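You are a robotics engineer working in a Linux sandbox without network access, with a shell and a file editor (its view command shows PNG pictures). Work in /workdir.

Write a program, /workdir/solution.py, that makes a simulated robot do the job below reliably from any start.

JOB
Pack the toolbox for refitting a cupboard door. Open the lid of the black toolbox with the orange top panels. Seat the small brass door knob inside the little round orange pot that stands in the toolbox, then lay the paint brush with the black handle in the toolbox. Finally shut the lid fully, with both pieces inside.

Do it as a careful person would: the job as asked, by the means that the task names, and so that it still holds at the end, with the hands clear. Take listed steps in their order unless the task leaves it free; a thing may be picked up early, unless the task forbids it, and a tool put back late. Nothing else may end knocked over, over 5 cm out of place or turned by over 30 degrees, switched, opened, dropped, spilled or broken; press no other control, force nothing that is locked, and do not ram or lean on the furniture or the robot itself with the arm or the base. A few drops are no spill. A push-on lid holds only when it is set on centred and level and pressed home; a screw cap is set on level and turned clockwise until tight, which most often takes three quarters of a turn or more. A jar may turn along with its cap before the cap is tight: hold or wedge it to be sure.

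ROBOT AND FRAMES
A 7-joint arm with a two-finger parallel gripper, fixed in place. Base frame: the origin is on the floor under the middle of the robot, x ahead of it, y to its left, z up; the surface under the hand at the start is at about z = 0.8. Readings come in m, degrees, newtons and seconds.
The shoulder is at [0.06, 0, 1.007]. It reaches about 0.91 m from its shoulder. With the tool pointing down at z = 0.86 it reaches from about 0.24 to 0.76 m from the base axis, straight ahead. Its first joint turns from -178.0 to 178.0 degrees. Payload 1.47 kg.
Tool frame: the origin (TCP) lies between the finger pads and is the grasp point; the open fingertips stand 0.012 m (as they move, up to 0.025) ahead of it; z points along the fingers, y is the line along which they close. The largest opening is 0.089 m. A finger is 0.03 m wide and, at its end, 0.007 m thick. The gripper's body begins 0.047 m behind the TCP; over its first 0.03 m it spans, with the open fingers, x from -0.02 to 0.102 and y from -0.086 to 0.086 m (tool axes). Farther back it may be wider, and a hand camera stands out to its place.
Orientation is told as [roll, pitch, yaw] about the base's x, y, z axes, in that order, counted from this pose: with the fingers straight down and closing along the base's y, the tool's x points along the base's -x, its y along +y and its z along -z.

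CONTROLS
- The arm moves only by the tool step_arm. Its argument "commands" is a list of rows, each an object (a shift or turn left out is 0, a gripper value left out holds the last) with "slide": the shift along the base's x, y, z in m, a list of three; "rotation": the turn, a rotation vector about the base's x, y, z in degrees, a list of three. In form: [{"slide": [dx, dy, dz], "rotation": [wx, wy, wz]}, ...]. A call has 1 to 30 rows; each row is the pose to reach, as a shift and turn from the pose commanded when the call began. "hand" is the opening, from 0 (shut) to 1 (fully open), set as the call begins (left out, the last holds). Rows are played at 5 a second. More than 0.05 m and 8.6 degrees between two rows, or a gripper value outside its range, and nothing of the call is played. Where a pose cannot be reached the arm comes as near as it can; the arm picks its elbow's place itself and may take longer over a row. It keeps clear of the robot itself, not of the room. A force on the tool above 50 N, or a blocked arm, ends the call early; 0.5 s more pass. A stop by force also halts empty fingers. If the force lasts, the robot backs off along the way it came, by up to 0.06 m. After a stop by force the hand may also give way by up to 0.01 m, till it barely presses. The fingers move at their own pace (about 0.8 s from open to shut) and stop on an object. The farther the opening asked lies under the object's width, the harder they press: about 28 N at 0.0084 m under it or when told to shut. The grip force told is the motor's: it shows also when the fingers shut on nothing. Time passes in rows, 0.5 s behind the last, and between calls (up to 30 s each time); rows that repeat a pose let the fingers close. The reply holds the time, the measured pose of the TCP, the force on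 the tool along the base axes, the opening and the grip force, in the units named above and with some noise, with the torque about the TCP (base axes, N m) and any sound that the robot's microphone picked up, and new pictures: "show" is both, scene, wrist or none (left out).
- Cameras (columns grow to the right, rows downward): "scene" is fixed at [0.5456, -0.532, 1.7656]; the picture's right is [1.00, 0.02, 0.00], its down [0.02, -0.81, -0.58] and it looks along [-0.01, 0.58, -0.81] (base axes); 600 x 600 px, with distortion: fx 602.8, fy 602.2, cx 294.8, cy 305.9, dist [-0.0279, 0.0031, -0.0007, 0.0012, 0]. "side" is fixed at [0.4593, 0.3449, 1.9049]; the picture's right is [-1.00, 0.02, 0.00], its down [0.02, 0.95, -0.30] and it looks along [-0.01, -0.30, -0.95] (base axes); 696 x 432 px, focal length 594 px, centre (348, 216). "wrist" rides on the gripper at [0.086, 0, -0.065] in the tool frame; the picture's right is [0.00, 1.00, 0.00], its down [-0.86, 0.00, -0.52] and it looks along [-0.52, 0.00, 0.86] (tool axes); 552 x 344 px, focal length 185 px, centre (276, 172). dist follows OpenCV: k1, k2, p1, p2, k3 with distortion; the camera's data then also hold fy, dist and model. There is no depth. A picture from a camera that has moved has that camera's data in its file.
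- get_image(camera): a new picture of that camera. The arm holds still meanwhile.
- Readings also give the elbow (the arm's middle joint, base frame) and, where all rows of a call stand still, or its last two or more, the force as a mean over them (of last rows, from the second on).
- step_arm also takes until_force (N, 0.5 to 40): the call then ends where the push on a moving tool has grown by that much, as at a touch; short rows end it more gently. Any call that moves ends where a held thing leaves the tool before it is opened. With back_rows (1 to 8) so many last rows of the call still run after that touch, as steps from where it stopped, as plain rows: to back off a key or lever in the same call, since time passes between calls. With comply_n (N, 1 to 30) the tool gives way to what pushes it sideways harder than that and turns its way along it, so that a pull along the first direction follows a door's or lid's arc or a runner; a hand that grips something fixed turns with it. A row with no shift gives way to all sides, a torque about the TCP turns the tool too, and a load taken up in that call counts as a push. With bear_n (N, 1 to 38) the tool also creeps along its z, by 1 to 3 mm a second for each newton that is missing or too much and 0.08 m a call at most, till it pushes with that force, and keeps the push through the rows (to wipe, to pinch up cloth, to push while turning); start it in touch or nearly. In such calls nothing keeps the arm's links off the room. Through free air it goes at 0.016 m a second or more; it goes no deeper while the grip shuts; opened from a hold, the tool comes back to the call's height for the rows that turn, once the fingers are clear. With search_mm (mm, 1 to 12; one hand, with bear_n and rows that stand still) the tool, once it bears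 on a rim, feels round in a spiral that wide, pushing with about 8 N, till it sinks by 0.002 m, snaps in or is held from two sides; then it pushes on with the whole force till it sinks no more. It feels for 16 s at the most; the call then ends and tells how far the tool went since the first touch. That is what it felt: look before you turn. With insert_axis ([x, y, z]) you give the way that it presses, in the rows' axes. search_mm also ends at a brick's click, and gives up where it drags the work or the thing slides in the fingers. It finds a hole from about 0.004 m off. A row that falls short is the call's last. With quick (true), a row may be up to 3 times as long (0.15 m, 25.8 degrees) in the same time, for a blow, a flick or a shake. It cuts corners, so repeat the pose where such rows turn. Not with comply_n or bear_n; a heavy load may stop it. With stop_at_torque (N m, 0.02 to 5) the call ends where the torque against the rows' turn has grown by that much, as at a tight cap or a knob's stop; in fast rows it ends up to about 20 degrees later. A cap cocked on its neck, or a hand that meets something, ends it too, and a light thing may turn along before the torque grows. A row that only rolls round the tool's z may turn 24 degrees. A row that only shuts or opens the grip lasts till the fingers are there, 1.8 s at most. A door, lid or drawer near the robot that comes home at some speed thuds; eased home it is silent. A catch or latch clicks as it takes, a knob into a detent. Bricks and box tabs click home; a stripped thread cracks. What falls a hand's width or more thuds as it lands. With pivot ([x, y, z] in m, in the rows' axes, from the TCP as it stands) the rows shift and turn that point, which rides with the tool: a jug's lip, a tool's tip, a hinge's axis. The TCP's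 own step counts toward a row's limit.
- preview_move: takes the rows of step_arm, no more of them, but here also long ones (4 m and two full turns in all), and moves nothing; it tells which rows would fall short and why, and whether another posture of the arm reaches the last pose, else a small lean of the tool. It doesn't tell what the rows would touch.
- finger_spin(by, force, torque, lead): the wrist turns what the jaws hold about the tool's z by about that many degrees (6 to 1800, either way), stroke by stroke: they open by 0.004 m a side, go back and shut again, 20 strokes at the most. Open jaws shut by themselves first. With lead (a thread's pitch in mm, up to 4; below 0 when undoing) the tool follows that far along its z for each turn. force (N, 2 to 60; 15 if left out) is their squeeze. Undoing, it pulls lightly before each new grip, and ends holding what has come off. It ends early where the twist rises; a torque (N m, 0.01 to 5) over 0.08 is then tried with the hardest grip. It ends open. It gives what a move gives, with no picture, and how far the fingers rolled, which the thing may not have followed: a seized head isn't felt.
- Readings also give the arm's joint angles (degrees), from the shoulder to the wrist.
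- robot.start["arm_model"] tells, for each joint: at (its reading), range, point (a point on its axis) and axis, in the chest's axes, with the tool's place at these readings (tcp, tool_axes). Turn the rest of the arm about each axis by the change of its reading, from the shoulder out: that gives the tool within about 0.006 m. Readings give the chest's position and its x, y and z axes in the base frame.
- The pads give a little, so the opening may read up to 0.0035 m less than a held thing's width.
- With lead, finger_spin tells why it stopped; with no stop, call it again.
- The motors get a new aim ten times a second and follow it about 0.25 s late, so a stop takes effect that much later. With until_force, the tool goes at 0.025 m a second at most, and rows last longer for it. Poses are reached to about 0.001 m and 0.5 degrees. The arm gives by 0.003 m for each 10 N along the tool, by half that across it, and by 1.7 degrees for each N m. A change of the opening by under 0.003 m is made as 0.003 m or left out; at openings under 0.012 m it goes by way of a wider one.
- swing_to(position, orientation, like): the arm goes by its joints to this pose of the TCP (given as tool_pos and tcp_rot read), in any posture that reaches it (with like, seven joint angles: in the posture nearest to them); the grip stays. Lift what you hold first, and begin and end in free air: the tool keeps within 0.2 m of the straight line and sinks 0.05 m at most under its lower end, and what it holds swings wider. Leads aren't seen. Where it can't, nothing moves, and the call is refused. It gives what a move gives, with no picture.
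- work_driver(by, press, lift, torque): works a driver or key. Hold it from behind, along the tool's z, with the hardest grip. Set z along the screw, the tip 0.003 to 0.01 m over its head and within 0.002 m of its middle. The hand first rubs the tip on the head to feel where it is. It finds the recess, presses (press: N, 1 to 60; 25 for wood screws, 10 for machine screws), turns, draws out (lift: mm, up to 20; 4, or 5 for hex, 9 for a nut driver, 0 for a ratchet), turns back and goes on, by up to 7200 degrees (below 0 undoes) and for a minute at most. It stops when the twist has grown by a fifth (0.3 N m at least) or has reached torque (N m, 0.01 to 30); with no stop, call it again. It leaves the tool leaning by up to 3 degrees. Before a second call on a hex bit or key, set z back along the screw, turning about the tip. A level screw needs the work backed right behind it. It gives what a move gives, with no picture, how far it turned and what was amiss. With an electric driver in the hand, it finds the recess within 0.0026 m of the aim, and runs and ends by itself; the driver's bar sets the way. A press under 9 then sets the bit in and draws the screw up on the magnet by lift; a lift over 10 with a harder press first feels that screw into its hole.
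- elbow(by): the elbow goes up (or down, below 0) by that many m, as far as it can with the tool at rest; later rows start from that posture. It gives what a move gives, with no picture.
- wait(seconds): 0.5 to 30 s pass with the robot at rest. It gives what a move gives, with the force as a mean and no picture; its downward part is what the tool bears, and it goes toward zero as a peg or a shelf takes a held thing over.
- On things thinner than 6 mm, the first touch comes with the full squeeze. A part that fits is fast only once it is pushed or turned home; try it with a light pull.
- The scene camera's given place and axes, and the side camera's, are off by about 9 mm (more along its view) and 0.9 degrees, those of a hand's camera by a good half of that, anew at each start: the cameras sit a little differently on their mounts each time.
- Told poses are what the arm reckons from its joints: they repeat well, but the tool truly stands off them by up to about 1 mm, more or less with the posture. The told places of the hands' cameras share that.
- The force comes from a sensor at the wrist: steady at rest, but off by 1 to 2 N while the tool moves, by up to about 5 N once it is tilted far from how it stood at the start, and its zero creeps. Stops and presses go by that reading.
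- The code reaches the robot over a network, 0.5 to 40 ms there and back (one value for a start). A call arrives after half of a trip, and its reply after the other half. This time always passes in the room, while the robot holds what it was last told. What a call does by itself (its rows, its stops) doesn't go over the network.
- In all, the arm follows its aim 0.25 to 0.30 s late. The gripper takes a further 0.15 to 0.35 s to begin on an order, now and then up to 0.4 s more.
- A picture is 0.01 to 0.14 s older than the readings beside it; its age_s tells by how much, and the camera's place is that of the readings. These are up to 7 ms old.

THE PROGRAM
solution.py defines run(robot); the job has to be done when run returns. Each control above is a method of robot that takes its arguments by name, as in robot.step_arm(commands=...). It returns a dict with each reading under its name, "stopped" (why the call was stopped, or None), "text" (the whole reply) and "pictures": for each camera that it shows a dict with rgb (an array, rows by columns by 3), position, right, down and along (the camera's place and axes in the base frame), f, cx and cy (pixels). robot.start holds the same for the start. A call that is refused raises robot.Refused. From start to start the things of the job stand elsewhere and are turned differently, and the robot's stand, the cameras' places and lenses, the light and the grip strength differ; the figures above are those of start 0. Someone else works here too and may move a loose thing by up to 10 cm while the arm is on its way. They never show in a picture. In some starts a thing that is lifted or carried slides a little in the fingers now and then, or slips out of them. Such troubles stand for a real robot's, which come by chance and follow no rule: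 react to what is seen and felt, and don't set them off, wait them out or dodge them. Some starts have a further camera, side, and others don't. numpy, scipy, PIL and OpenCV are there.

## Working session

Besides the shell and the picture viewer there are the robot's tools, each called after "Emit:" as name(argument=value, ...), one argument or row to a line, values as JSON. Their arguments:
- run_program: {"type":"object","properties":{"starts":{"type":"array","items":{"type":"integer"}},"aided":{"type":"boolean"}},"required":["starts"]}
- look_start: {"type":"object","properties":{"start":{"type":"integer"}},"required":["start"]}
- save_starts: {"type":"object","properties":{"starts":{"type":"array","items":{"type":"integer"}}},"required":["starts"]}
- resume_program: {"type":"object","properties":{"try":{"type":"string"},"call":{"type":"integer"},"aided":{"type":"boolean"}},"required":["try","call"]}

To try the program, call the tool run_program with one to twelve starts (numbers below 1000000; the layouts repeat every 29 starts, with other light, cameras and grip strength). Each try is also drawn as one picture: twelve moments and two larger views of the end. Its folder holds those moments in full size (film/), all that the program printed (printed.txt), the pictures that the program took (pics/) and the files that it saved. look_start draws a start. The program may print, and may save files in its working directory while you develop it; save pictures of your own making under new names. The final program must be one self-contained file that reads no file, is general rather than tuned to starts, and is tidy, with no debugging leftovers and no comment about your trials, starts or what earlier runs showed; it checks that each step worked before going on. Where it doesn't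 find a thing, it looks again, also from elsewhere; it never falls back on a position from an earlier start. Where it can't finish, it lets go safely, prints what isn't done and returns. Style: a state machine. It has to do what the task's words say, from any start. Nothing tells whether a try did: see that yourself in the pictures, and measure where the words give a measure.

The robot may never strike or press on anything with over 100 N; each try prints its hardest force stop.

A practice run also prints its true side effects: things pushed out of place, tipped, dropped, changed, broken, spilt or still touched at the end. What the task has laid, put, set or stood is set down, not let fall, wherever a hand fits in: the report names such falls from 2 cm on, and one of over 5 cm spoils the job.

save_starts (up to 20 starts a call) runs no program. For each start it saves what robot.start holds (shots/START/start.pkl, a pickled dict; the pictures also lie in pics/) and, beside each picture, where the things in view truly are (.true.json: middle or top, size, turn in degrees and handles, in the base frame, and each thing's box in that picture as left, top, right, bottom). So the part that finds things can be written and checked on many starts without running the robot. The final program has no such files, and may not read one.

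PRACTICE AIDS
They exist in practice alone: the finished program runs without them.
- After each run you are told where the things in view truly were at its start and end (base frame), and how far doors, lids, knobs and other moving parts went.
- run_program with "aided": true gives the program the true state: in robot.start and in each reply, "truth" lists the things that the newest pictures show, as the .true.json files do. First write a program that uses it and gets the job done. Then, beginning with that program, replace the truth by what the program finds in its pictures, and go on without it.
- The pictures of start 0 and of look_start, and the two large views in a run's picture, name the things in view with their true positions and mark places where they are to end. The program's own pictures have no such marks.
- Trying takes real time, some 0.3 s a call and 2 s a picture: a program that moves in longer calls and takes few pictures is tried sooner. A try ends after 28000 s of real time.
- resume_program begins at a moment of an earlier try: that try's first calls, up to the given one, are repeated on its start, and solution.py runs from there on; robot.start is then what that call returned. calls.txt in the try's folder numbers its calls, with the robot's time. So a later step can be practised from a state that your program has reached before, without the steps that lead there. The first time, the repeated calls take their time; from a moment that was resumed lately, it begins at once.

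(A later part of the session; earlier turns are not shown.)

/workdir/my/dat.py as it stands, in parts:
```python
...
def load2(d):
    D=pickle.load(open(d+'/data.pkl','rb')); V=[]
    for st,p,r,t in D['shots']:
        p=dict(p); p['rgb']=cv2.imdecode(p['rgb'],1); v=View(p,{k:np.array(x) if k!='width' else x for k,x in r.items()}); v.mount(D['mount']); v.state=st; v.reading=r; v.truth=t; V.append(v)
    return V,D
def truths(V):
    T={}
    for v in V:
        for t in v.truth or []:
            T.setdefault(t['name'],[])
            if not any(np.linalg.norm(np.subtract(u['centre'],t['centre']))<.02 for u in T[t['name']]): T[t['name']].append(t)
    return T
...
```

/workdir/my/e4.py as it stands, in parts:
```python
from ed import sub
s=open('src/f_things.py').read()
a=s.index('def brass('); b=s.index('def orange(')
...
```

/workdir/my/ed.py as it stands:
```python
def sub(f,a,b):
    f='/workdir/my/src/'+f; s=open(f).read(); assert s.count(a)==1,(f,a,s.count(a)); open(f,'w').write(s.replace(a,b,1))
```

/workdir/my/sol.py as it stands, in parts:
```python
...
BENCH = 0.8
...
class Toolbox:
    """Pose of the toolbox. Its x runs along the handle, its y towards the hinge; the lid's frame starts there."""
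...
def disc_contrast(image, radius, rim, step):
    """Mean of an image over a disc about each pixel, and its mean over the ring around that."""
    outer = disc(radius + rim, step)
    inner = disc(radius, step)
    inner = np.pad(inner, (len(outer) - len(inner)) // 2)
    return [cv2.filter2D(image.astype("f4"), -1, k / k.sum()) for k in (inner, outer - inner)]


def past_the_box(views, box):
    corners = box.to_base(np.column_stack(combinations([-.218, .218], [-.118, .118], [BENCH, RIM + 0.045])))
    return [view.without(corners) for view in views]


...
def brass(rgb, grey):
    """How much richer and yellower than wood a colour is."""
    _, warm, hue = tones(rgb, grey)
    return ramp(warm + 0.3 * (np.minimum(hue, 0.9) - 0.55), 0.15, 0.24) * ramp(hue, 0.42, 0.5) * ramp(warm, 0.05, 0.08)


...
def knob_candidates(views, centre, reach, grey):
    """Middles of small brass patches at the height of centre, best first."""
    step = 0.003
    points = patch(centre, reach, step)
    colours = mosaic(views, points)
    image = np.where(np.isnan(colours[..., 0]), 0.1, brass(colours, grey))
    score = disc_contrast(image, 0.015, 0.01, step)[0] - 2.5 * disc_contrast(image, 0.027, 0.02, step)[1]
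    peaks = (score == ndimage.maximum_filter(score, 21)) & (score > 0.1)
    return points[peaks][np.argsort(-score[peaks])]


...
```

View /workdir/my/v.png

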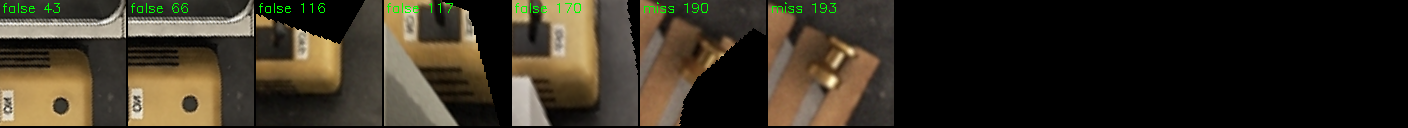

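```bash
cd /workdir/my; cat > e5.py <<'E'
from ed import sub
sub('f_things.py','''    image = np.where(np.isnan(colours[..., 0]), 0.1, brass(colours, grey))
    score = disc_contrast(image, 0.015, 0.01, step)[0] - 2.5 * disc_contrast(image, 0.027, 0.02, step)[1]
''','''    image = np.where(np.isnan(colours[..., 0]), 0.1, brass(colours, grey))
    labels, _ = ndimage.label(image > 0.55)
    broad = (np.bincount(labels.ravel())[labels] * step ** 2 > 0.0021) & (labels > 0)
    score = disc_contrast(image * ~broad, 0.015, 0.01, step)[0] - 2.5 * disc_contrast(image, 0.027, 0.02, step)[1]
''')
E
PYTHONPATH=. python e5.py; ./mk.sh; OMP_NUM_THREADS=1 python t57.py; sed -i 's/peaks = (score == ndimage.maximum_filter(score, 21)) & (score > 0.1)/&; global SC; SC=np.sort(score[peaks])[::-1]/' sol.py; cat > t58.py <<'E'
from dat import *
import sol
from multiprocessing import Pool
def one(d):
    try: V,D=load2(d)
    except Exception: return
    T=truths(V[:21]); 
    if D.get('grey') is None or 'cupboard knob' not in T: return
    views=[v for v in V if v.state=='survey'][:19]; box=Toolbox(*(D['box'] if D.get('home') is None else D['home']))
    K=knob_candidates(past_the_box(views,box),np.array([.3,0,BENCH+.026]),.9,D['grey'])
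    e=[np.linalg.norm((k-T['cupboard knob'][0]['centre'])[:2]) for k in K]
    return d.split('/')[-1],np.round(e[:2],3).tolist(),np.round(sol.SC[:2].astype(float),2).tolist()
with Pool(2) as P: R=[r for r in P.map(one,sorted(glob.glob('/workdir/runs/01[6-9]_*')+glob.glob('/workdir/runs/02*'))) if r]
print(len(R)); 
for r in R:
    if not r[1] or r[1][0]>.01 or r[2][0]<.6 or len(r[2])>1 and r[2][1]>.25: print(r)
print(np.percentile([r[2][0] for r in R if r[2]],[0,10,50]))
E
OMP_NUM_THREADS=1 python t58.py; ./mk.sh
```

```text
Counter({'none': 189, 'ok': 111, 'miss': 2, 'false': 1}) time 0.03 err [0.002  0.0037]
52
('016_start59', [0.002, 0.387], [0.6, 0.41])
('016_start61', [0.001, 0.356], [0.62, 0.37])
('016_start64', [0.004, 0.514], [0.49, 0.44])
('016_start65', [0.004, 0.357], [0.6, 0.53])
('016_start68', [0.003, 0.372], [0.58, 0.1])
('016_start69', [0.002, 0.443], [0.61, 0.29])
('016_start71', [0.452, 0.001], [0.63, 0.58])
('017_start102', [0.004, 0.626], [0.4, 0.37])
('017_start103', [0.476, 0.002], [0.58, 0.58])
('017_start109', [0.545, 0.006], [0.51, 0.45])
('017_start112', [0.0, 0.404], [0.58, 0.18])
('018_start118', [0.002, 0.507], [0.68, 0.51])
('018_start124', [0.001, 0.677], [0.76, 0.32])
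('018_start133', [0.004, 0.449], [0.62, 0.38])
('018_start134', [0.002, 0.344], [0.56, 0.31])
('018_start135', [0.002, 0.383], [0.66, 0.28])
('018_start137', [0.001, 0.532], [0.79, 0.44])
('019_start145', [0.002, 0.476], [0.73, 0.42])
('019_start146', [0.001, 0.486], [0.6, 0.51])
('019_start158', [0.001, 0.449], [0.58, 0.54])
('019_start162', [0.004, 0.603], [0.57, 0.1])
('020_start185', [0.003, 0.516], [0.53, 0.24])
('020_start195', [0.002, 0.628], [0.69, 0.42])
('022_start176', [0.004, 0.507], [0.56, 0.46])
('024_start90', [0.003, 0.359], [0.48, 0.25])
('024_start91', [0.001, 0.52], [0.79, 0.28])
('024_start93', [0.004, 0.444], [0.72, 0.38])
('024_start94', [0.001, 0.358], [0.5, 0.43])
[0.4   0.533 0.655]
```

```bash
cd /workdir/my; ls; wc -l src/*; cat mk.sh; cat t58.py
```

```text
__pycache__
armov.py
bad_loop.txt
bench.pkl
build.sh
c60.pkl
cal.pkl
dat.py
dry.py
e1.py
e2.py
e3.py
e4.py
e5.py
ed.py
exp1.py
fit0.py
hook.py
inside.txt
kin.py
kin0.py
lay.py
lg.sh
lib.py
m0.png
m1.png
m1.py
m2.png
mk.sh
mkset.py
ph.sh
sh.py
sheet.py
sol.py
sol_v2.py
src
src_v1
src_v2
src_v3
st.pkl
st.py
stub.py
stub0.py
sw.pkl
sw.py
t1.py
t10.py
t11.py
t12.py
t13.py
t14.py
t15.py
t16.py
t17.py
t18.py
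t19.py
t2.py
t20.py
t21.py
t22.py
t23.py
t24.py
t25.py
t26.py
t27.py
t28.py
t3.py
t30.py
t31.py
t32.py
t33.py
t34.py
t35.py
t36.py
t37.py
t38.py
t39.py
t4.py
t40.py
t41.py
t42.py
t43.py
t44.py
t45.py
t46.py
t47.py
t48.py
t49.py
t5.py
t50.py
t51.py
t52.py
t53.py
t54.py
t55.py
t56.py
t57.py
t58.py
t6.py
t7.py
t8.py
t9.py
tab.pkl
truth.py
v.png
v1.png
v2.png
x17.pkl
   227 src/a_head.py
   266 src/b_world.py
   197 src/c_arm.py
   146 src/d_box.py
   143 src/e_room.py
   287 src/f_things.py
   337 src/h_plan.py
   456 src/j_job.py
    42 src/x_dev.py
  2101 total
#!/bin/sh
cd /workdir/my; cat src/[a-w]_*.py > sol.py; cat sol.py src/x_dev.py > /workdir/solution.py; python -m py_compile /workdir/solution.py
from dat import *
import sol
from multiprocessing import Pool
def one(d):
    try: V,D=load2(d)
    except Exception: return
    T=truths(V[:21]); 
    if D.get('grey') is None or 'cupboard knob' not in T: return
    views=[v for v in V if v.state=='survey'][:19]; box=Toolbox(*(D['box'] if D.get('home') is None else D['home']))
    K=knob_candidates(past_the_box(views,box),np.array([.3,0,BENCH+.026]),.9,D['grey'])
    e=[np.linalg.norm((k-T['cupboard knob'][0]['centre'])[:2]) for k in K]
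    return d.split('/')[-1],np.round(e[:2],3).tolist(),np.round(sol.SC[:2].astype(float),2).tolist()
with Pool(2) as P: R=[r for r in P.map(one,sorted(glob.glob('/workdir/runs/01[6-9]_*')+glob.glob('/workdir/runs/02*'))) if r]
print(len(R)); 
for r in R:
    if not r[1] or r[1][0]>.01 or r[2][0]<.6 or len(r[2])>1 and r[2][1]>.25: print(r)
print(np.percentile([r[2][0] for r in R if r[2]],[0,10,50]))
```

```bash
cd /workdir/my; cat src/f_things.py
```

```text
# ---------------------------------------------------------------- finding the knob, the brush and the pot

def brass(rgb, grey):
    """How much richer and yellower than wood a colour is."""
    _, warm, hue = tones(rgb, grey)
    return ramp(warm + 0.3 * (np.minimum(hue, 0.9) - 0.55), 0.15, 0.24) * ramp(hue, 0.42, 0.5) * ramp(warm, 0.05, 0.08)


def orange(rgb, grey):
    brightness, warm, hue = tones(rgb, grey)
    return ramp(warm, 0.07, 0.14) * ramp(hue, 0.5, 0.42)


def knob_candidates(views, centre, reach, grey):
    """Middles of small brass patches at the height of centre, best first."""
    step = 0.003
    points = patch(centre, reach, step)
    colours = mosaic(views, points)
    image = np.where(np.isnan(colours[..., 0]), 0.1, brass(colours, grey))
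    labels, _ = ndimage.label(image > 0.55)
    broad = (np.bincount(labels.ravel())[labels] * step ** 2 > 0.0021) & (labels > 0)
    score = disc_contrast(image * ~broad, 0.015, 0.01, step)[0] - 2.5 * disc_contrast(image, 0.027, 0.02, step)[1]
    peaks = (score == ndimage.maximum_filter(score, 21)) & (score > 0.1)
    return points[peaks][np.argsort(-score[peaks])]


KNOB_HEAD, KNOB_WIDTH = 0.029, 0.032
KNOB = rings((0.015, 0.0), (0.015, 0.003), (0.006, 0.004), (0.006, 0.017), (0.016, 0.025), (0.016, 0.032), (0.008, 0.035))
POT_RADIUS, POT_HEIGHT = 0.033, 0.044
POT = rings((0.0315, 0.0), (0.0335, POT_HEIGHT))


class Round:
    """A solid of revolution that stands on a level surface, or lies on it with its top towards heading."""

    def __init__(self, shape, place, heading=None):
        self.shape, self.place, self.heading = shape, np.asarray(place, float), heading
        self.upright = heading is None

    def points(self):
        if self.upright:
            return self.place + self.shape
        lying = (self.shape - UP * self.shape[:, 2].max() / 2) @ (turn(UP, self.heading) @ turn([0, 1, 0], np.pi / 2)).T
        return self.place + lying - UP * lying[:, 2].min()

    def moved(self, place, spin):
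        return Round(self.shape, place, None if self.upright else self.heading + spin)

    def balls(self):
        points = self.points()
        middle = (points.min(0) + points.max(0)) / 2
        return np.append(middle, np.linalg.norm(points - middle, axis=1).max())[None]


def silhouette(view, solid, grid):
    """Mask of the points of a level, square grid that the solid covers in a view."""
    rays = solid.points() - view.place
    hits = view.place + rays * (grid[0, 0, 2] - view.place[2]) / rays[:, 2:]
    circles = (16 * (hits - grid[0, 0])[:, :2] / (grid[0, 1, 0] - grid[0, 0, 0])).astype("i4").reshape(-1, RING, 2)
    mask = np.zeros(grid.shape[:2], "f4")
    for pair in zip(circles, circles[1:]):
        cv2.fillConvexPoly(mask, cv2.convexHull(np.vstack(pair)), 1, shift=4)
    return mask


def warm_patch(colours, outside, grey):
    return ramp(tones(colours, grey)[1], 0.03, 0.075)


def brass_patch(colours, outside, grey):
    """Warm-coloured points, less those that have the colour of any wood that lies around."""
    warm = warm_patch(colours, outside, grey)
    wood = colours[outside & (warm > 0.9)]
    if len(wood) < 0.1 * outside.sum():
        return warm
    change = np.log((colours + 5) / (np.median(wood, 0) + 5))
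    shade = change.mean(-1, keepdims=True)
    tint = np.linalg.norm(change - shade, axis=-1)
    return warm * np.maximum(ramp(tint, 0.07, 0.14), ramp(np.abs(shade[..., 0] + 0.15), 0.35, 0.55))


def fit_round(views, shape, seed, floor, patch_of, grey):
    """Fits a standing or lying solid to the coloured patch at a point in the views; None if it does not fit."""
    size, headings = np.abs(shape[:, 0]).max(), [None, *rad(np.arange(0, 360, 15))]
    for _ in range(2):
        grid, best = patch(seed, 2.4 * size, size / 20), (-np.inf,)
        radius = np.linalg.norm(grid - seed, axis=-1) / size
        colours, seen = (np.array(a, "f4") for a in zip(*[view.sample(grid) for view in views]))
        warm = seen * patch_of(colours, (seen > 0) & (radius > 1.7), grey).astype("f4")
        for heading in headings:
            masks = np.array([silhouette(view, Round(shape, [*seed[:2], floor], heading), grid) for view in views])
            score = sum(cv2.filter2D(evidence, -1, mask, borderType=cv2.BORDER_CONSTANT)
                        for evidence, mask in zip(warm - 0.5 * seen, masks))
            score = np.where(radius < 0.9, score, -np.inf) * (1.05 if heading is None else 1)
            if score.max() > best[0]:
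                best = (score.max(), grid.reshape(-1, 3)[score.argmax()], heading, masks)
        _, seed, heading, masks = best
        headings = [None] + ([] if heading is None else list(heading + rad(np.arange(-12, 13, 3))))
    common, either = (warm * masks).sum(), np.maximum(warm * (radius < 1.7), masks * seen).sum()
    in_view = ((masks * seen).sum((1, 2)) > 0.8 * masks.sum((1, 2))).any()
    return Round(shape, [*seed[:2], floor], heading) if in_view and common > 0.5 * either else None


def floor_under(box, point):
    return FLOOR if box.footprint_distance(point) < -0.01 else BENCH


def gloss(view, knob, grey):
    """How far the highlights on a knob stand out from the rest of it; wood and paint have none."""
    grid = patch(knob.place + 0.024 * UP, 0.035, 0.001)
    colours, seen = view.sample(grid)
    brightness, warm, _ = tones(colours, grey)
    inside = brightness[seen & (warm > 0.04) & (cv2.erode(silhouette(view, knob, grid), np.ones((5, 5), "u1")) > 0)]
    return np.log(np.divide(*np.percentile(inside, [97, 25]))) if len(inside) > 50 else 0.0


def find_knob(view, near, reach, box, grey):
    """The knob within reach of a point, or None."""
    for seed in knob_candidates([view], near * [1, 1, 0] + (BENCH + 0.024) * UP, reach + 0.05, grey)[:4]:
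        knob = fit_round([view], KNOB, seed, floor_under(box, seed), brass_patch, grey)
        if knob is not None and np.linalg.norm((seed - near)[:2]) < reach and gloss(view, knob, grey) > 0.3:
            return knob
    return None


def knob_share(views, pot, grey):
    """How much of a knob-sized patch in the pot is yellower than the pot, in the view that shows most."""
    points, shares = patch(pot.place + 0.028 * UP, 0.034, 0.001), []
    mouth = np.linalg.norm((points - pot.place)[..., :2], axis=-1) < 0.016
    for view in views:
        _, warm, hue = tones(cv2.blur(np.nan_to_num(mosaic([view], points)), (4, 4)), grey)
        shares.append(disc_contrast(ramp(hue, 0.4, 0.5) * ramp(warm, 0.05, 0.08), 0.014, 0.002, 0.001)[0][mouth].max())
    return max(shares)


def hollowness(view, pot):
    """Evidence that a lying pot's heading points to its mouth, which is unevenly lit, and not to its flat base."""
    across, up, _ = np.moveaxis(patch(0, 0.026, 0.001), -1, 0)
    end = pot.place + POT_RADIUS * UP + POT_HEIGHT / 2 * level(pot.heading)
    colours, seen = view.sample(end + across[..., None] * level(pot.heading + np.pi / 2) + up[..., None] * UP)
    red = np.log(colours[..., 0] + 10)[seen & (np.hypot(across, up) < 0.026)]
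    facing = max(unit(view.place - end) @ level(pot.heading), 0)
    return (np.subtract(*np.percentile(red, [90, 10])) - 0.45) * facing ** 2 if len(red) else 0.0


def floor_points(box, height, step=0.002):
    x, y = np.meshgrid(np.arange(-0.194, 0.195, step), np.arange(-0.094, 0.095, step))
    return box.to_base(np.stack([x, y, np.full_like(x, height)], -1))


def find_pot(views, box, grey):
    """The orange pot in the open toolbox, standing or lying; None if it does not show."""
    views, points = into_the_box(views, box), floor_points(box, FLOOR + POT_HEIGHT / 2)
    share = disc_contrast(orange(mosaic(views, points), grey), 0.028, 0.01, 0.002)[0]
    if share.max() < 0.55:
        return None
    return fit_round(views, POT, points[share > 0.95 * share.max()].mean(0), FLOOR, warm_patch, grey)


def find_contents(views, box, pot, grey):
    """The pot and the tool beside it as solids (end, end, radius, top) in the box's frame."""
    ends = box.to_local(pot.points()).reshape(2, -1, 3).mean(1)
    solids = [(ends[0], ends[1] + 0.05 * UP * pot.upright, POT_RADIUS + 0.001, pot.points()[:, 2].max())]
    middle = pot.points().mean(0)
    points = floor_points(box, FLOOR + 0.016)
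    colours = mosaic([view.without(middle + 1.25 * (pot.points() - middle)) for view in views], points)
    local = box.to_local(points)
    coloured = local[ndimage.binary_opening(orange(colours, grey) > 0.5, np.ones((3, 3)))]
    if len(coloured) < 20:
        return solids
    centre = coloured.mean(0)
    along = np.linalg.svd(coloured - centre, full_matrices=False)[2][0]
    first, last = np.percentile((coloured - centre) @ along, [0.5, 99.5])
    solids.append((centre + (first + 0.012) * along, centre + (last - 0.011) * along, 0.0165, RIM))
    brightness = tones(colours, grey)[0]
    shiny = local[brightness > 1.35 * ndimage.median_filter(brightness, 15) + 0.1] - centre
    reach = shiny[np.abs(shiny @ np.cross(UP, along)) < 0.007] @ along
    side = 1 if (reach > last + 0.01).sum() > (reach < first - 0.01).sum() else -1
    return solids + [(centre, centre + side * 0.15 * along, 0.004, RIM)]


BRUSH_EDGE = np.array([(-0.110, 0.007), (-0.05, 0.0105), (-0.01, 0.007), (0.009, 0.0245), (0.11, 0.0245)])
BRUSH_BANDS = (0.0245, 0.0545, 0.094)
BRUSH_THICKNESS = 0.016


class Brush:
    """The black-handled brush lying flat; its x runs from the handle to the bristles."""

    def __init__(self, place, yaw):
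        self.place, self.yaw, self.axes = np.asarray(place, float), yaw, turn(UP, yaw)

    def points(self):
        return self.place + brush_outline() @ self.axes.T

    def moved(self, place, spin):
        return Brush(place, self.yaw + spin)

    def balls(self):
        x = np.linspace(-0.1, 0.1, 9)
        centres = self.place + x[:, None] * self.axes[:, 0] + BRUSH_THICKNESS / 2 * UP
        return np.column_stack([centres, np.where(x < 0, 0.014, 0.026)])


def brush_outline():
    x, side = combinations(np.linspace(-0.11, 0.11, 23), [-1, 0, 1])
    return np.column_stack([x, side * np.interp(x, *BRUSH_EDGE.T), 0 * x])


def brush_candidates(views, centre, reach, grey, least=0.6):
    """Brushes lying at the height of centre, best first: brown bristles, a steel band, then a black handle."""
    step = 0.003
    points = patch(centre + 0.012 * UP, reach, step)
    brightness, warm, _ = tones(mosaic(views, points), grey)
    brown = ramp(warm, 0.035, 0.065) * ramp(warm, 0.16, 0.13) * ramp(brightness, 2.7, 2.2)
    steel = ramp(brightness, 1.2, 1.7) * (0.3 + 0.7 * ramp(warm, 0.01, -0.008)) * ramp(warm, 0.05, 0.02)
    black = ramp(brightness, 1.9, 1.45) * ramp(np.abs(warm), 0.06, 0.03) * (brightness > 0.05)
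    parts = [(brown, [.062, .075, .088], [-.007, .007]), (brown, [.062, .088], [-.018, .018]),
             (steel, [.032, .04, .047], [-.018, 0]), (steel, [.032, .04, .047], [0, .018]),
             (black, [.009, .018], [-.017, 0, .017]), (black, [-.1, -.08, -.06], [0]), (black, [-.04, -.02, -.005], [0]),
             (1 - brown, [.104], [-.018, 0, .018]), (1 - brown, [.062, .088], [-.033, .033])]
    inside, around = disc_contrast(brown, 0.021, 0.018, step)
    likely = (inside - around).ravel()
    order = np.argsort(-likely)[:1200]
    seeds = points.reshape(-1, 3)[order[likely[order] > 0.35]]
    if not len(seeds):
        return []
    index, yaw = combinations(np.arange(len(seeds)), rad(np.arange(0, 360, 5)))
    poses = np.column_stack([(seeds[index] - 0.075 * level(yaw))[:, :2], yaw])
    score = 1.0
    for image, xs, ys in parts:
        cells = (place_points(poses, np.column_stack(combinations(xs, ys, [0.0]))) - points[0, 0]) / step
        score = score * ndimage.map_coordinates(image, [cells[..., 1], cells[..., 0]], order=1).mean(1)
    found = []
    while score.max() > least and len(found) < 3:
        best = poses[score.argmax()]
        found.append(Brush([best[0], best[1], centre[2]], best[2]))
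        score[(np.linalg.norm(poses[:, :2] - best[:2], axis=1) < 0.04) & (np.abs(wrap(poses[:, 2] - best[2])) < 0.6)] = 0
    return found


def fit_brush(views, brush):
    """Refines a brush's pose on its outline and on the bands across its head."""
    x, side = combinations(np.r_[np.linspace(-0.1, -0.02, 9), -0.003, 0.003, np.linspace(0.014, 0.09, 8)], [-1, 1])
    band, y = combinations(BRUSH_BANDS, np.linspace(-0.02, 0.02, 5))
    marks = np.vstack([np.column_stack([x, side * np.interp(x, *BRUSH_EDGE.T), 0.01 + 0 * x]),
                       np.column_stack([band, y, 0.014 + 0 * y])])
    normals = np.array([[0, 1, 0]] * len(x) + [[1, 0, 0]] * len(y))
    marks[:, 2] += brush.place[2]
    pose = np.array([*brush.place[:2], brush.yaw])
    for step in (0.002, 0.0007):
        offsets = step * np.arange(-4, 5)
        poses = pose + np.column_stack(combinations(offsets, offsets, 12 * offsets))
        score = 0
        for view in views:
            (a, seen), (b, _) = (view.sample(place_points(poses, marks + s * (0.001 + step / 2) * normals)) for s in (1, -1))
            change = np.linalg.norm(np.log((a + 10) / (b + 10)), axis=-1)
            score = score + np.where(seen.all(0), np.sqrt(change), 0).sum(1)
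        pose = poses[np.argmax(score)] if np.max(score) > 0 else pose
    return Brush([pose[0], pose[1], brush.place[2]], pose[2])


def find_brush(view, near, reach, box, grey):
    found = brush_candidates([view], near * [1, 1, 0] + floor_under(box, near) * UP, reach + 0.1, grey, 0.45)
    return fit_brush([view], found[0]) if found else None


def brush_in_box(views, box, grey):
    """Whether the brush lies within the walls of the open toolbox, where it is in shadow."""
    found = brush_candidates(views, box.to_base([0, 0, FLOOR]), 0.22, 0.75 * grey, 0.03)
    return any(box.footprint_distance(brush.points()).max() < 0 for brush in found)


def looks_the_same(first, second, brush):
    """Whether a second view shows the place where the brush lay as the first one did, and not shifted."""
    x, y = np.meshgrid(np.arange(-0.114, 0.115, 0.002), np.arange(-0.03, 0.031, 0.002))
    points = brush.place + np.stack([x, y, 0.011 + 0 * x], -1) @ brush.axes.T
    before, seen = first.sample(points)
    seen &= np.abs(y) < np.interp(x, *BRUSH_EDGE.T) + 0.005
    likeness = []
    for shift in [0, *(0.018 * level(brush.yaw + rad([0, 90, 180, 270])))]:
        after, also_seen = second.sample(points + shift)
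        a, b = (np.log(cv2.blur(colours, (3, 3))[seen & also_seen].mean(-1) + 15) for colours in (before, after))
        likeness.append(np.corrcoef(a, b)[0, 1] if len(a) > 300 else 0)
    return likeness[0] > max(0.5, *likeness[1:])
```

```bash
cd /workdir/my; cat src/j_job.py
```

```text
# ---------------------------------------------------------------- the job

SURVEY_ARCS = ((0.33, 1.25, 20, (-90, 66), 7), (0.62, 1.2, 28, (79, -77), 7), (0.42, 1.17, -2, (-70, 70), 5))
MOST_VISITS = {"survey": 3, "shut_lid": 8, "return_box": 7, "stow": 12, "park": 8, "recover": 24}


class Job:
    """State machine for the job: each state is a method that returns the next one, and a setback leads to recover."""

    def __init__(self, robot):
        self.room = Room()
        self.arm = Arm(robot, self.room)
        self.knob, self.brush, self.pot = KnobPiece(parkings=4), BrushPiece(parkings=2), PotPiece(parkings=0)
        self.grey = self.bench = self.piece = self.grasp = self.way_out = self.slide = None
        self.inspected, self.trails, self.visits = False, [], Counter()

    @property
    def box(self):
        return self.room.box

    def pending(self):
        return [piece for piece in (self.knob, self.brush) if not piece.stowed and not piece.abandoned]

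    def loose(self):
        """The pieces that are known to lie about on the bench."""
        return [piece.thing for piece in (self.knob, self.brush) if piece.thing and not piece.stowed]

    def run(self):
        state = self.survey
        while state is not None:
            name = state.__name__
            self.visits[name] += 1
            if self.visits[name] > MOST_VISITS.get(name, 60):
                state = self.finish
            log('STATE', state.__name__)
            try:
                state = state()
            except (Setback, self.arm.robot.Refused) as setback:
                print("%s: %s" % (name, setback))
                log('SETBACK', name, setback)
                state = self.recover
            except Stuck as reason:
                print("%s: %s" % (name, reason))
                state = self.finish

    def choose(self):
        """Picks the next state from how things stand."""
        if self.box.lid and not self.inspected and not (self.grasp and self.piece is self.pot):
            return self.inspect
        if self.grasp:
            return self.stow if self.box.lid else self.park
        self.piece = next(iter(self.pending()), None)
        if not self.box.lid:
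            return self.prepare if self.piece else self.return_box if self.trails else self.finish
        if self.piece is self.knob and not self.room.pot.upright:
            return self.fetch_pot
        return self.fetch if self.piece else self.shut_lid

    def recover(self):
        """Gets the hand clear after a setback, feels what it still holds, and has the toolbox looked at again."""
        arm = self.arm
        if self.grasp and not arm.holds(self.piece.widths[0]):
            self.piece.near, self.piece.thing = arm.tcp * [1, 1, 0] + BENCH * UP, None
            self.grasp = arm.load = None
        self.back_out()
        self.inspected = False
        if self.bench is None:
            return self.survey
        return self.choose if self.grasp or self.box.lid else self.locate_box

    def finish(self):
        """Lets go of whatever is still held, and tells what is not done."""
        arm = self.arm
        if self.grasp:
            arm.move(arm.place * [1, 1, 0] + (BENCH + 0.03) * UP, until_force=4)
            arm.set_opening(self.grasp.opening)
            arm.move(arm.place + 0.13 * UP, until_force=10)
        undone = ["%s is not packed" % piece.name for piece in (self.knob, self.brush) if not piece.stowed]
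        undone += ["the lid is not shut"] * bool(self.box and self.box.lid)
        undone += ["the toolbox is not back in its place"] * bool(self.trails)
        print("Not done: %s." % ", ".join(undone) if undone else "The toolbox is packed and shut.")

    # ------------------------------------------------------------ looking

    def survey(self):
        """Photographs the bench from three arcs above it, finds the toolbox and maps the other things."""
        arm, views = self.arm, []
        side, shift = (1 if arm.tcp[1] < 0 else -1), (0, 14, -14)[self.visits["survey"] - 1]
        for radius, height, pitch, span, count in SURVEY_ARCS:
            for azimuth in rad(np.linspace(*span, count) + shift)[::side]:
                place = SHOULDER * [1, 1, 0] + radius * level(azimuth) + height * UP
                _, q = postures(place[None], hand_frame(azimuth, rad(pitch))[None], (0,))
                if len(q):
                    arm.travel(q[np.abs(q[:, 6]).argmin()])
                    views.append(arm.photo())
        box = find_shut_box(views)
        if box is not None:
            box, arm.mount_error = fit_box(views, box, arm.mount_error)
        if box is None:
            raise Setback("the toolbox was not found")
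        self.room.box = box
        close = self.look_at_lid(box)
        fitted, arm.mount_error = fit_box(views + close, box, arm.mount_error)
        box = self.room.box = facing_right_way(views + close, fitted or box)
        self.grey = np.nanmedian(mosaic(views, box.on_lid(lid_samples()[1])[None])[0], 0)
        around, middle = past_the_box(views, box), np.array([0.3, 0, BENCH])
        for seed in knob_candidates(around, middle + 0.026 * UP, 0.9, self.grey)[:1]:
            self.knob.thing = Round(KNOB, seed - 0.026 * UP)
        self.brush.thing = next(iter(brush_candidates(around, middle, 0.9, self.grey)), None)
        self.room.set_heights(map_heights(views, box, self.knob.thing, self.grey))
        self.bench = Bench(views, box, self.loose(), self.room.heights, self.grey)
        return self.choose

    def look_at_lid(self, box):
        return [self.arm.look(box.on_lid(HANDLE * [0, 0.8, 0.7]), 0.27, headings, box.lid_axes())
                for headings in ([90, -90, 60, -60, 120, -120], [35, -35, 145, -145, 0, 180])]

    def locate_box(self):
        """Measures where the toolbox stands and whether its lid is open or shut."""
        for lid in (self.box.lid, LID_OPEN - self.box.lid):
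            views = self.look_at_lid(self.box.with_lid(lid))
            box = search_panels(views, self.box.with_lid(lid))
            box = box and fit_box(views, box, free_lid=True)[0]
            log('located', box and (box.pose() - self.box.pose(), np.degrees(box.lid)))
            if box is not None:
                ajar, self.room.box = not lid and box.lid > rad(2), box.with_lid(lid)
                if not lid:
                    self.room.box = facing_right_way(views, self.box, 2.0)
                return self.open_lid if ajar else self.choose
        raise Setback("the toolbox does not show where it was")

    def inspect(self):
        """Looks into the open toolbox: where the pot and the other things lie, and which pieces are in."""
        box, room = self.box, self.room
        views = [self.arm.look(box.to_base([x, -0.01, FLOOR]), 0.3) for x in (-0.09, 0.09)]
        pot = find_pot(views, box, self.grey)
        if pot is None:
            views += [self.arm.look(box.to_base([x, -0.01, FLOOR]), 0.26, [90, -90], box.axes) for x in (0.14, -0.14)]
            pot = find_pot(views, box, self.grey)
        if pot is None:
            self.visits["pot missing"] += 1
            if self.visits["pot missing"] < 4:
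                return self.locate_box
            print("the pot was not found")
            self.knob.abandoned = self.brush.abandoned = True
            return self.finish if self.grasp else self.shut_lid
        room.pot = pot.moved(box.to_local(pot.place), -box.yaw)
        if not self.grasp:
            self.knob.stowed = pot.upright and knob_share(views, pot, self.grey) > 0.08
            self.brush.stowed = brush_in_box(views, box, self.grey)
        room.contents = find_contents(views, box, pot, self.grey)
        log('pot', room.pot.place, pot.upright, 'share', knob_share(views, pot, self.grey), 'brush', self.brush.stowed)
        self.inspected = True
        return self.choose

    def search(self, piece):
        """Looks for a piece where it was last known, then ever farther off. Returns the view that shows it, or None."""
        near = piece.near if piece.thing is None else piece.thing.place
        spots = GRID[::24, ::24][((distance_map(near, self.bench.depth > 0) < 0.3) & (np.abs(GRID_RADIUS - 0.6) < 0.35))[::24, ::24]]
        spots = spots[np.argsort(np.linalg.norm(spots - near, axis=1))]
        for spot in [near, *spots[:24]]:
            for _ in range(2):
                try:
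                    view = self.arm.look(spot + 0.02 * UP, 0.28)
                except Setback:
                    break
                piece.thing = piece.find(view, spot, 0.2, self.box, self.grey)
                log('search', piece.name, spot, piece.thing and (piece.thing.place, getattr(piece.thing, 'heading', None)))
                if piece.thing is None:
                    break
                if np.linalg.norm(piece.thing.place - spot) < 0.07:
                    return view
                spot = piece.thing.place
        piece.thing, piece.abandoned = None, True
        print("%s was not found" % piece.name)
        return None

    # ------------------------------------------------------------ making room to work

    def difficulty(self, box):
        """Cost of putting the harder piece in with the box standing so; infinite if any step is out of reach."""
        shut, opened = (self.room.with_box(box.with_lid(lid)) for lid in (0.0, LID_OPEN))
        if not plan_swing(shut) or not all(piece.plan_pick(shut if piece.parkings_left else opened) for piece in self.pending()):
            return np.inf
        return max(min([move.cost for move in piece.places(opened)] + [np.inf]) for piece in self.pending())

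    def better_place(self):
        """A course that slides the box to where the work is easier, if it needs that and there is one."""
        best, least = None, self.difficulty(self.box)
        if least > 2.2:
            for course in slide_courses(self.box, self.bench.clearance(self.loose()), self.bench.depth):
                cost = self.difficulty(Toolbox(*course[-1]))
                if cost < least - 0.3 and plan_drag(self.room, course, self.arm.q):
                    best, least = course, cost
                if least < 1.3:
                    break
        return best

    def prepare(self):
        """With the lid shut: decides whether the box or a piece has to be shifted before the lid is opened."""
        for piece in self.pending():
            if piece.thing is None:
                self.search(piece)
            elif self.visits["prepare"] > 9 or not piece.plan_pick(self.room.with_box(Toolbox(9.0, 9.0, 0.0))):
                piece.abandoned = True
                print("%s is out of reach" % piece.name)
        if not self.pending():
            return self.choose
        self.slide = self.better_place()
        if self.slide is not None:
            return self.slide_box
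        opened = self.room.with_box(self.box.with_lid(LID_OPEN))
        for self.piece in self.pending():
            direct = self.piece.plan_pick(opened, self.piece.places(opened))
            log('direct', self.piece.name, direct and direct.cost)
            if self.piece.parkings_left and (direct is None or direct.cost > 4):
                grasp = self.piece.plan_pick(self.room)
                if grasp and self.parking(grasp):
                    return self.fetch
                self.piece.parkings_left = 0
                return self.prepare
        return self.open_lid

    def parking(self, grasp):
        if not self.piece.parkings_left:
            return None
        others = [thing for thing in self.loose() if thing is not self.piece.thing]
        return self.piece.plan_parking(self.room, self.bench, self.bench.clearance(others), grasp, self.arm.q)

    def slide_box(self):
        self.trails.append([self.box.pose()])
        self.drag(self.slide, self.trails[-1])
        return self.locate_box

    def return_box(self):
        """Slides the box back the way it came."""
        trail = np.array(self.trails[-1])
        trail[:, 2] += self.box.yaw + wrap(trail[-1, 2] - self.box.yaw) - trail[-1, 2]
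        distances = np.linalg.norm((trail - self.box.pose()) * SLIDE_SCALE, axis=1)
        if distances[0] < 0.02:
            self.trails.pop()
            return self.choose
        self.drag(np.vstack([self.box.pose(), trail[:max(distances.argmin(), 1)][::-1]]), [])
        return self.locate_box

    def drag(self, course, trail):
        """Leads the shut box along a course by its handle, and notes the poses reached in the trail.

        The box lags behind a turning hand; the handle then pries the fingers apart, which tells by how much.
        """
        arm = self.arm
        grip = self.take_handle(plan_drag(self.room, course, arm.q), with_twist(course))
        log('drag', len(course), course[0], course[-1])
        snug, lead, start_axes = arm.set_opening(0), 0.0, tool_axes(arm.reading)
        yaw = course[0, 2]
        try:
            for pose in course[1:]:
                for _ in range(4):
                    lead = lead if (pose[2] - yaw) * lead > 0 and abs(pose[2] - yaw) > rad(1) else 0.0
                    self.room.box = Toolbox(*pose)
                    place, axes = handle_pose(self.box, grip)
                    if not arm.move(place, turn(UP, lead) @ axes, until_force=18):
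                        raise Setback("the toolbox does not slide freely")
                    lag = np.arcsin(np.clip((arm.opening - snug) / 0.03, 0, 0.6)) * np.sign(-arm.reading["ft_torque"][2])
                    yaw = pose[2] + wrap(course[0, 2] + turn_about_up(tool_axes(arm.reading), start_axes) - lag - pose[2])
                    log('   ', np.degrees([pose[2], yaw, lead, lag]), arm.reading["ft_torque"])
                    lead += pose[2] - yaw
                    if abs(lead) > 2 * TWIST:
                        raise Setback("the toolbox does not turn")
                    if abs(pose[2] - yaw) < rad(3):
                        break
                trail.append(pose)
        finally:
            self.room.box = Toolbox(*self.box.pose()[:2], yaw)
            arm.move(arm.place, handle_pose(self.box, grip)[1])
            self.release_handle()

    # ------------------------------------------------------------ the lid

    def back_out(self):
        """Withdraws the hand from close work."""
        if self.way_out is not None and not self.arm.withdraw(self.way_out, 0.015 if self.grasp else 0.03):
            raise Stuck("the hand cannot be withdrawn")
        self.way_out = None

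    def take_handle(self, plans, boxes):
        """Takes the handle in a way that lets the arm lead it through these poses of the toolbox; returns the grip."""
        arm = self.arm
        arm.set_opening(HANDLE_OPENING)
        for grip, posture in plans[:6]:
            arm.travel(posture)
            log('grip', np.round(grip * [1000, 57.3, 57.3, 57.3, 57.3]), 'off', np.degrees(np.abs(arm.q - posture).max()).round())
            if can_follow(self.room, arm.q, handle_stations(boxes, grip[:, None])):
                break
        else:
            raise Setback("the arm cannot lead the handle all the way")
        self.way_out = arm.place
        if not lid_in_place(arm.photo(), self.box):
            raise Setback("the handle is not where it was")
        if not arm.move(*handle_pose(self.box, grip), until_force=10):
            raise Setback("the fingers met something short of the handle")
        if abs(arm.set_opening(0.011) - HANDLE_THICKNESS) > 0.004:
            arm.set_opening(HANDLE_OPENING)
            raise Setback("the fingers missed the handle")
        return grip

    def release_handle(self):
        self.arm.set_opening(HANDLE_OPENING)
        self.way_out = self.arm.place - STAND_OFF * self.arm.axes[:, 2]
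        self.back_out()

    def swing_lid(self, goal):
        """Swings the lid by its handle, easing it home; if it is held up on the way, it is taken back."""
        arm, box = self.arm, self.box
        angles = np.linspace(box.lid, goal, 21)
        grip = self.take_handle(plan_swing(self.room, arm.q), [box.with_lid(lid) for lid in angles])
        if not goal:
            angles = np.r_[angles[:-1], rad(np.linspace(4.5, -0.5, 11))]
        poses = [handle_pose(box.with_lid(lid), grip) for lid in angles]
        arrived = arm.follow(poses[1:], until_force=22)
        reached = np.argmin([np.linalg.norm(place - arm.tcp) for place, _ in poses])
        arrived = arrived or abs(angles[reached] - goal) < rad(4) and not arm.blocked
        if not arrived and arm.opening > HANDLE_THICKNESS - 0.004:
            arm.follow(poses[reached::-1], until_force=22)
        else:
            self.room.box = box.with_lid(LID_OPEN * (angles[reached] > rad(80)))
        self.release_handle()
        self.inspected = False
        if not arrived:
            raise Setback("the lid did not swing freely")

    def open_lid(self):
        self.swing_lid(LID_OPEN)
        return self.choose if lid_in_place(self.arm.photo(), self.box) else self.locate_box

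    def shut_lid(self):
        try:
            self.swing_lid(0.0)
        except Setback as setback:
            print("shut_lid: %s" % setback)
            self.back_out()
        return self.locate_box

    # ------------------------------------------------------------ the pieces

    def fetch(self):
        """Takes the next piece. If the open lid is in the way of that, it is shut again to make room."""
        arm, piece = self.arm, self.piece
        places = piece.places(self.room) if self.box.lid else None
        if self.box.lid and not places:
            return self.shut_lid
        piece.fetches += 1
        piece.abandoned = piece.fetches > 9
        view = None if piece.abandoned else self.search(piece)
        if view is None:
            return self.choose
        move = piece.plan_pick(self.room, places, arm.q)
        if move is None:
            piece.abandoned = piece.thing.place[2] > BENCH
            return self.shut_lid if self.box.lid and not piece.abandoned else self.choose
        arm.travel(move.posture)
        arm.set_opening(move.opening)
        shift = piece.recheck(view, arm.photo(), self.box, self.grey)
        log('pick', piece.name, move.place, 'pitch/roll', np.degrees([move.pitch, np.arcsin(move.axes[2, 1])]), 'cost %.1f' % move.cost, getattr(move, 'grip', ''), shift)
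        if shift is None and np.linalg.norm(piece.thing.place - piece.doubted) > 0.008:
            piece.doubted = piece.thing.place
            raise Setback("%s is not where it was" % piece.name)
        self.take(move, 0 if shift is None else shift)
        return self.choose

    def fetch_pot(self):
        """Takes the pot if it lies on its side, after a look at each end to tell its mouth from its base."""
        arm, box, room = self.arm, self.box, self.room
        piece = self.piece = self.pot
        ends = [room.pot.moved(box.to_base(room.pot.place), box.yaw + spin) for spin in (0, np.pi)]
        views = [arm.look(end.place + 0.04 * UP, 0.22, surface=turn(level(end.heading + np.pi / 2), rad(30))) for end in ends]
        piece.thing = ends[np.argmax([hollowness(view, end) for view, end in zip(views, ends)])]
        log('hollow', [hollowness(view, end) for view, end in zip(views, ends)], np.degrees(piece.thing.heading - box.yaw))
        piece.fetches += 1
        move = piece.plan_pick(room, piece.places(room), arm.q)
        if move is None or piece.fetches > 4:
            print("the pot cannot be stood up")
            self.knob.abandoned = True
        else:
            arm.travel(move.posture)
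            arm.set_opening(move.opening)
            self.take(move)
        return self.choose

    def take(self, move, shift=0):
        """Reaches down, shuts the fingers on the piece and lifts it."""
        arm, piece = self.arm, self.piece
        balls, move.thing, self.way_out = piece.thing.balls(), piece.thing, move.above
        move.load = np.column_stack([(balls[:, :3] - move.place) @ move.axes, balls[:, 3]])
        down = arm.move(move.place + shift, move.axes, until_force=6) or arm.tcp[2] < move.place[2] + 0.004
        if not down or not piece.widths[0] < arm.set_opening(0) < piece.widths[1]:
            arm.set_opening(move.opening)
            piece.failed.append(move)
            raise Setback("the fingers did not get hold of %s" % piece.name)
        self.grasp, arm.load = move, move.load
        self.back_out()
        self.check_hold()

    def check_hold(self):
        if not self.arm.holds(self.piece.widths[0]):
            raise Setback("%s slipped out of the fingers" % self.piece.name)

    def set_down(self, move, must_touch=False):
        """Lowers the held piece, feeling for a touch, and lets go if it has got as low as it should."""
        arm, piece = self.arm, self.piece
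        self.way_out = move.above
        if arm.move(move.place + 0.035 * UP, move.axes, until_force=8):
            arm.move(move.place - (0.009 if must_touch else 0.003) * UP, step=0.003, until_force=4)
        self.check_hold()
        log('short of place', arm.tcp - move.place)
        if arm.tcp[2] > move.place[2] + piece.slack or must_touch and not arm.stopped:
            piece.failed.append(move)
            raise Setback("%s did not come down where it should" % piece.name)
        arm.set_opening(arm.opening + 0.006)
        self.grasp = arm.load = None
        self.back_out()

    def stow(self):
        """Seats the knob in the pot, or puts the brush or the pot on the floor of the box."""
        arm, piece = self.arm, self.piece
        moves = piece.untried(piece.places(self.room, self.grasp, arm.q))
        if not moves or piece is self.knob and not piece.thing.upright and self.parking(self.grasp):
            return self.park
        arm.travel(moves[0].posture)
        self.check_hold()
        pot = find_pot([arm.photo()], self.box, self.grey) if piece is self.knob else None
        shift = np.zeros(3) if pot is None else self.box.to_local(pot.place) - self.room.pot.place
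        if np.linalg.norm(shift) > 0.008 and pot.upright:
            self.room.pot.place = self.room.pot.place + 0.7 * shift
            return self.stow
        log('stow', pot and shift, piece.name, getattr(moves[0], 'bed', ''), np.degrees(np.arcsin(moves[0].axes[2, :2])), 'cost %.1f' % moves[0].cost)
        self.set_down(moves[0])
        piece.near, piece.thing, self.inspected = moves[0].place * [1, 1, 0] + FLOOR * UP, None, False
        return self.choose

    def park(self):
        """Puts the held piece down where it will be easier to take."""
        piece = self.piece
        move = self.parking(self.grasp) or self.grasp
        log('park', piece.name, move.place, move.cost)
        self.arm.travel(move.posture)
        self.check_hold()
        self.set_down(move, must_touch=True)
        piece.thing, piece.parkings_left = move.thing, max(piece.parkings_left - 1, 0)
        return self.choose


def run(robot):
    Job(robot).run()
```

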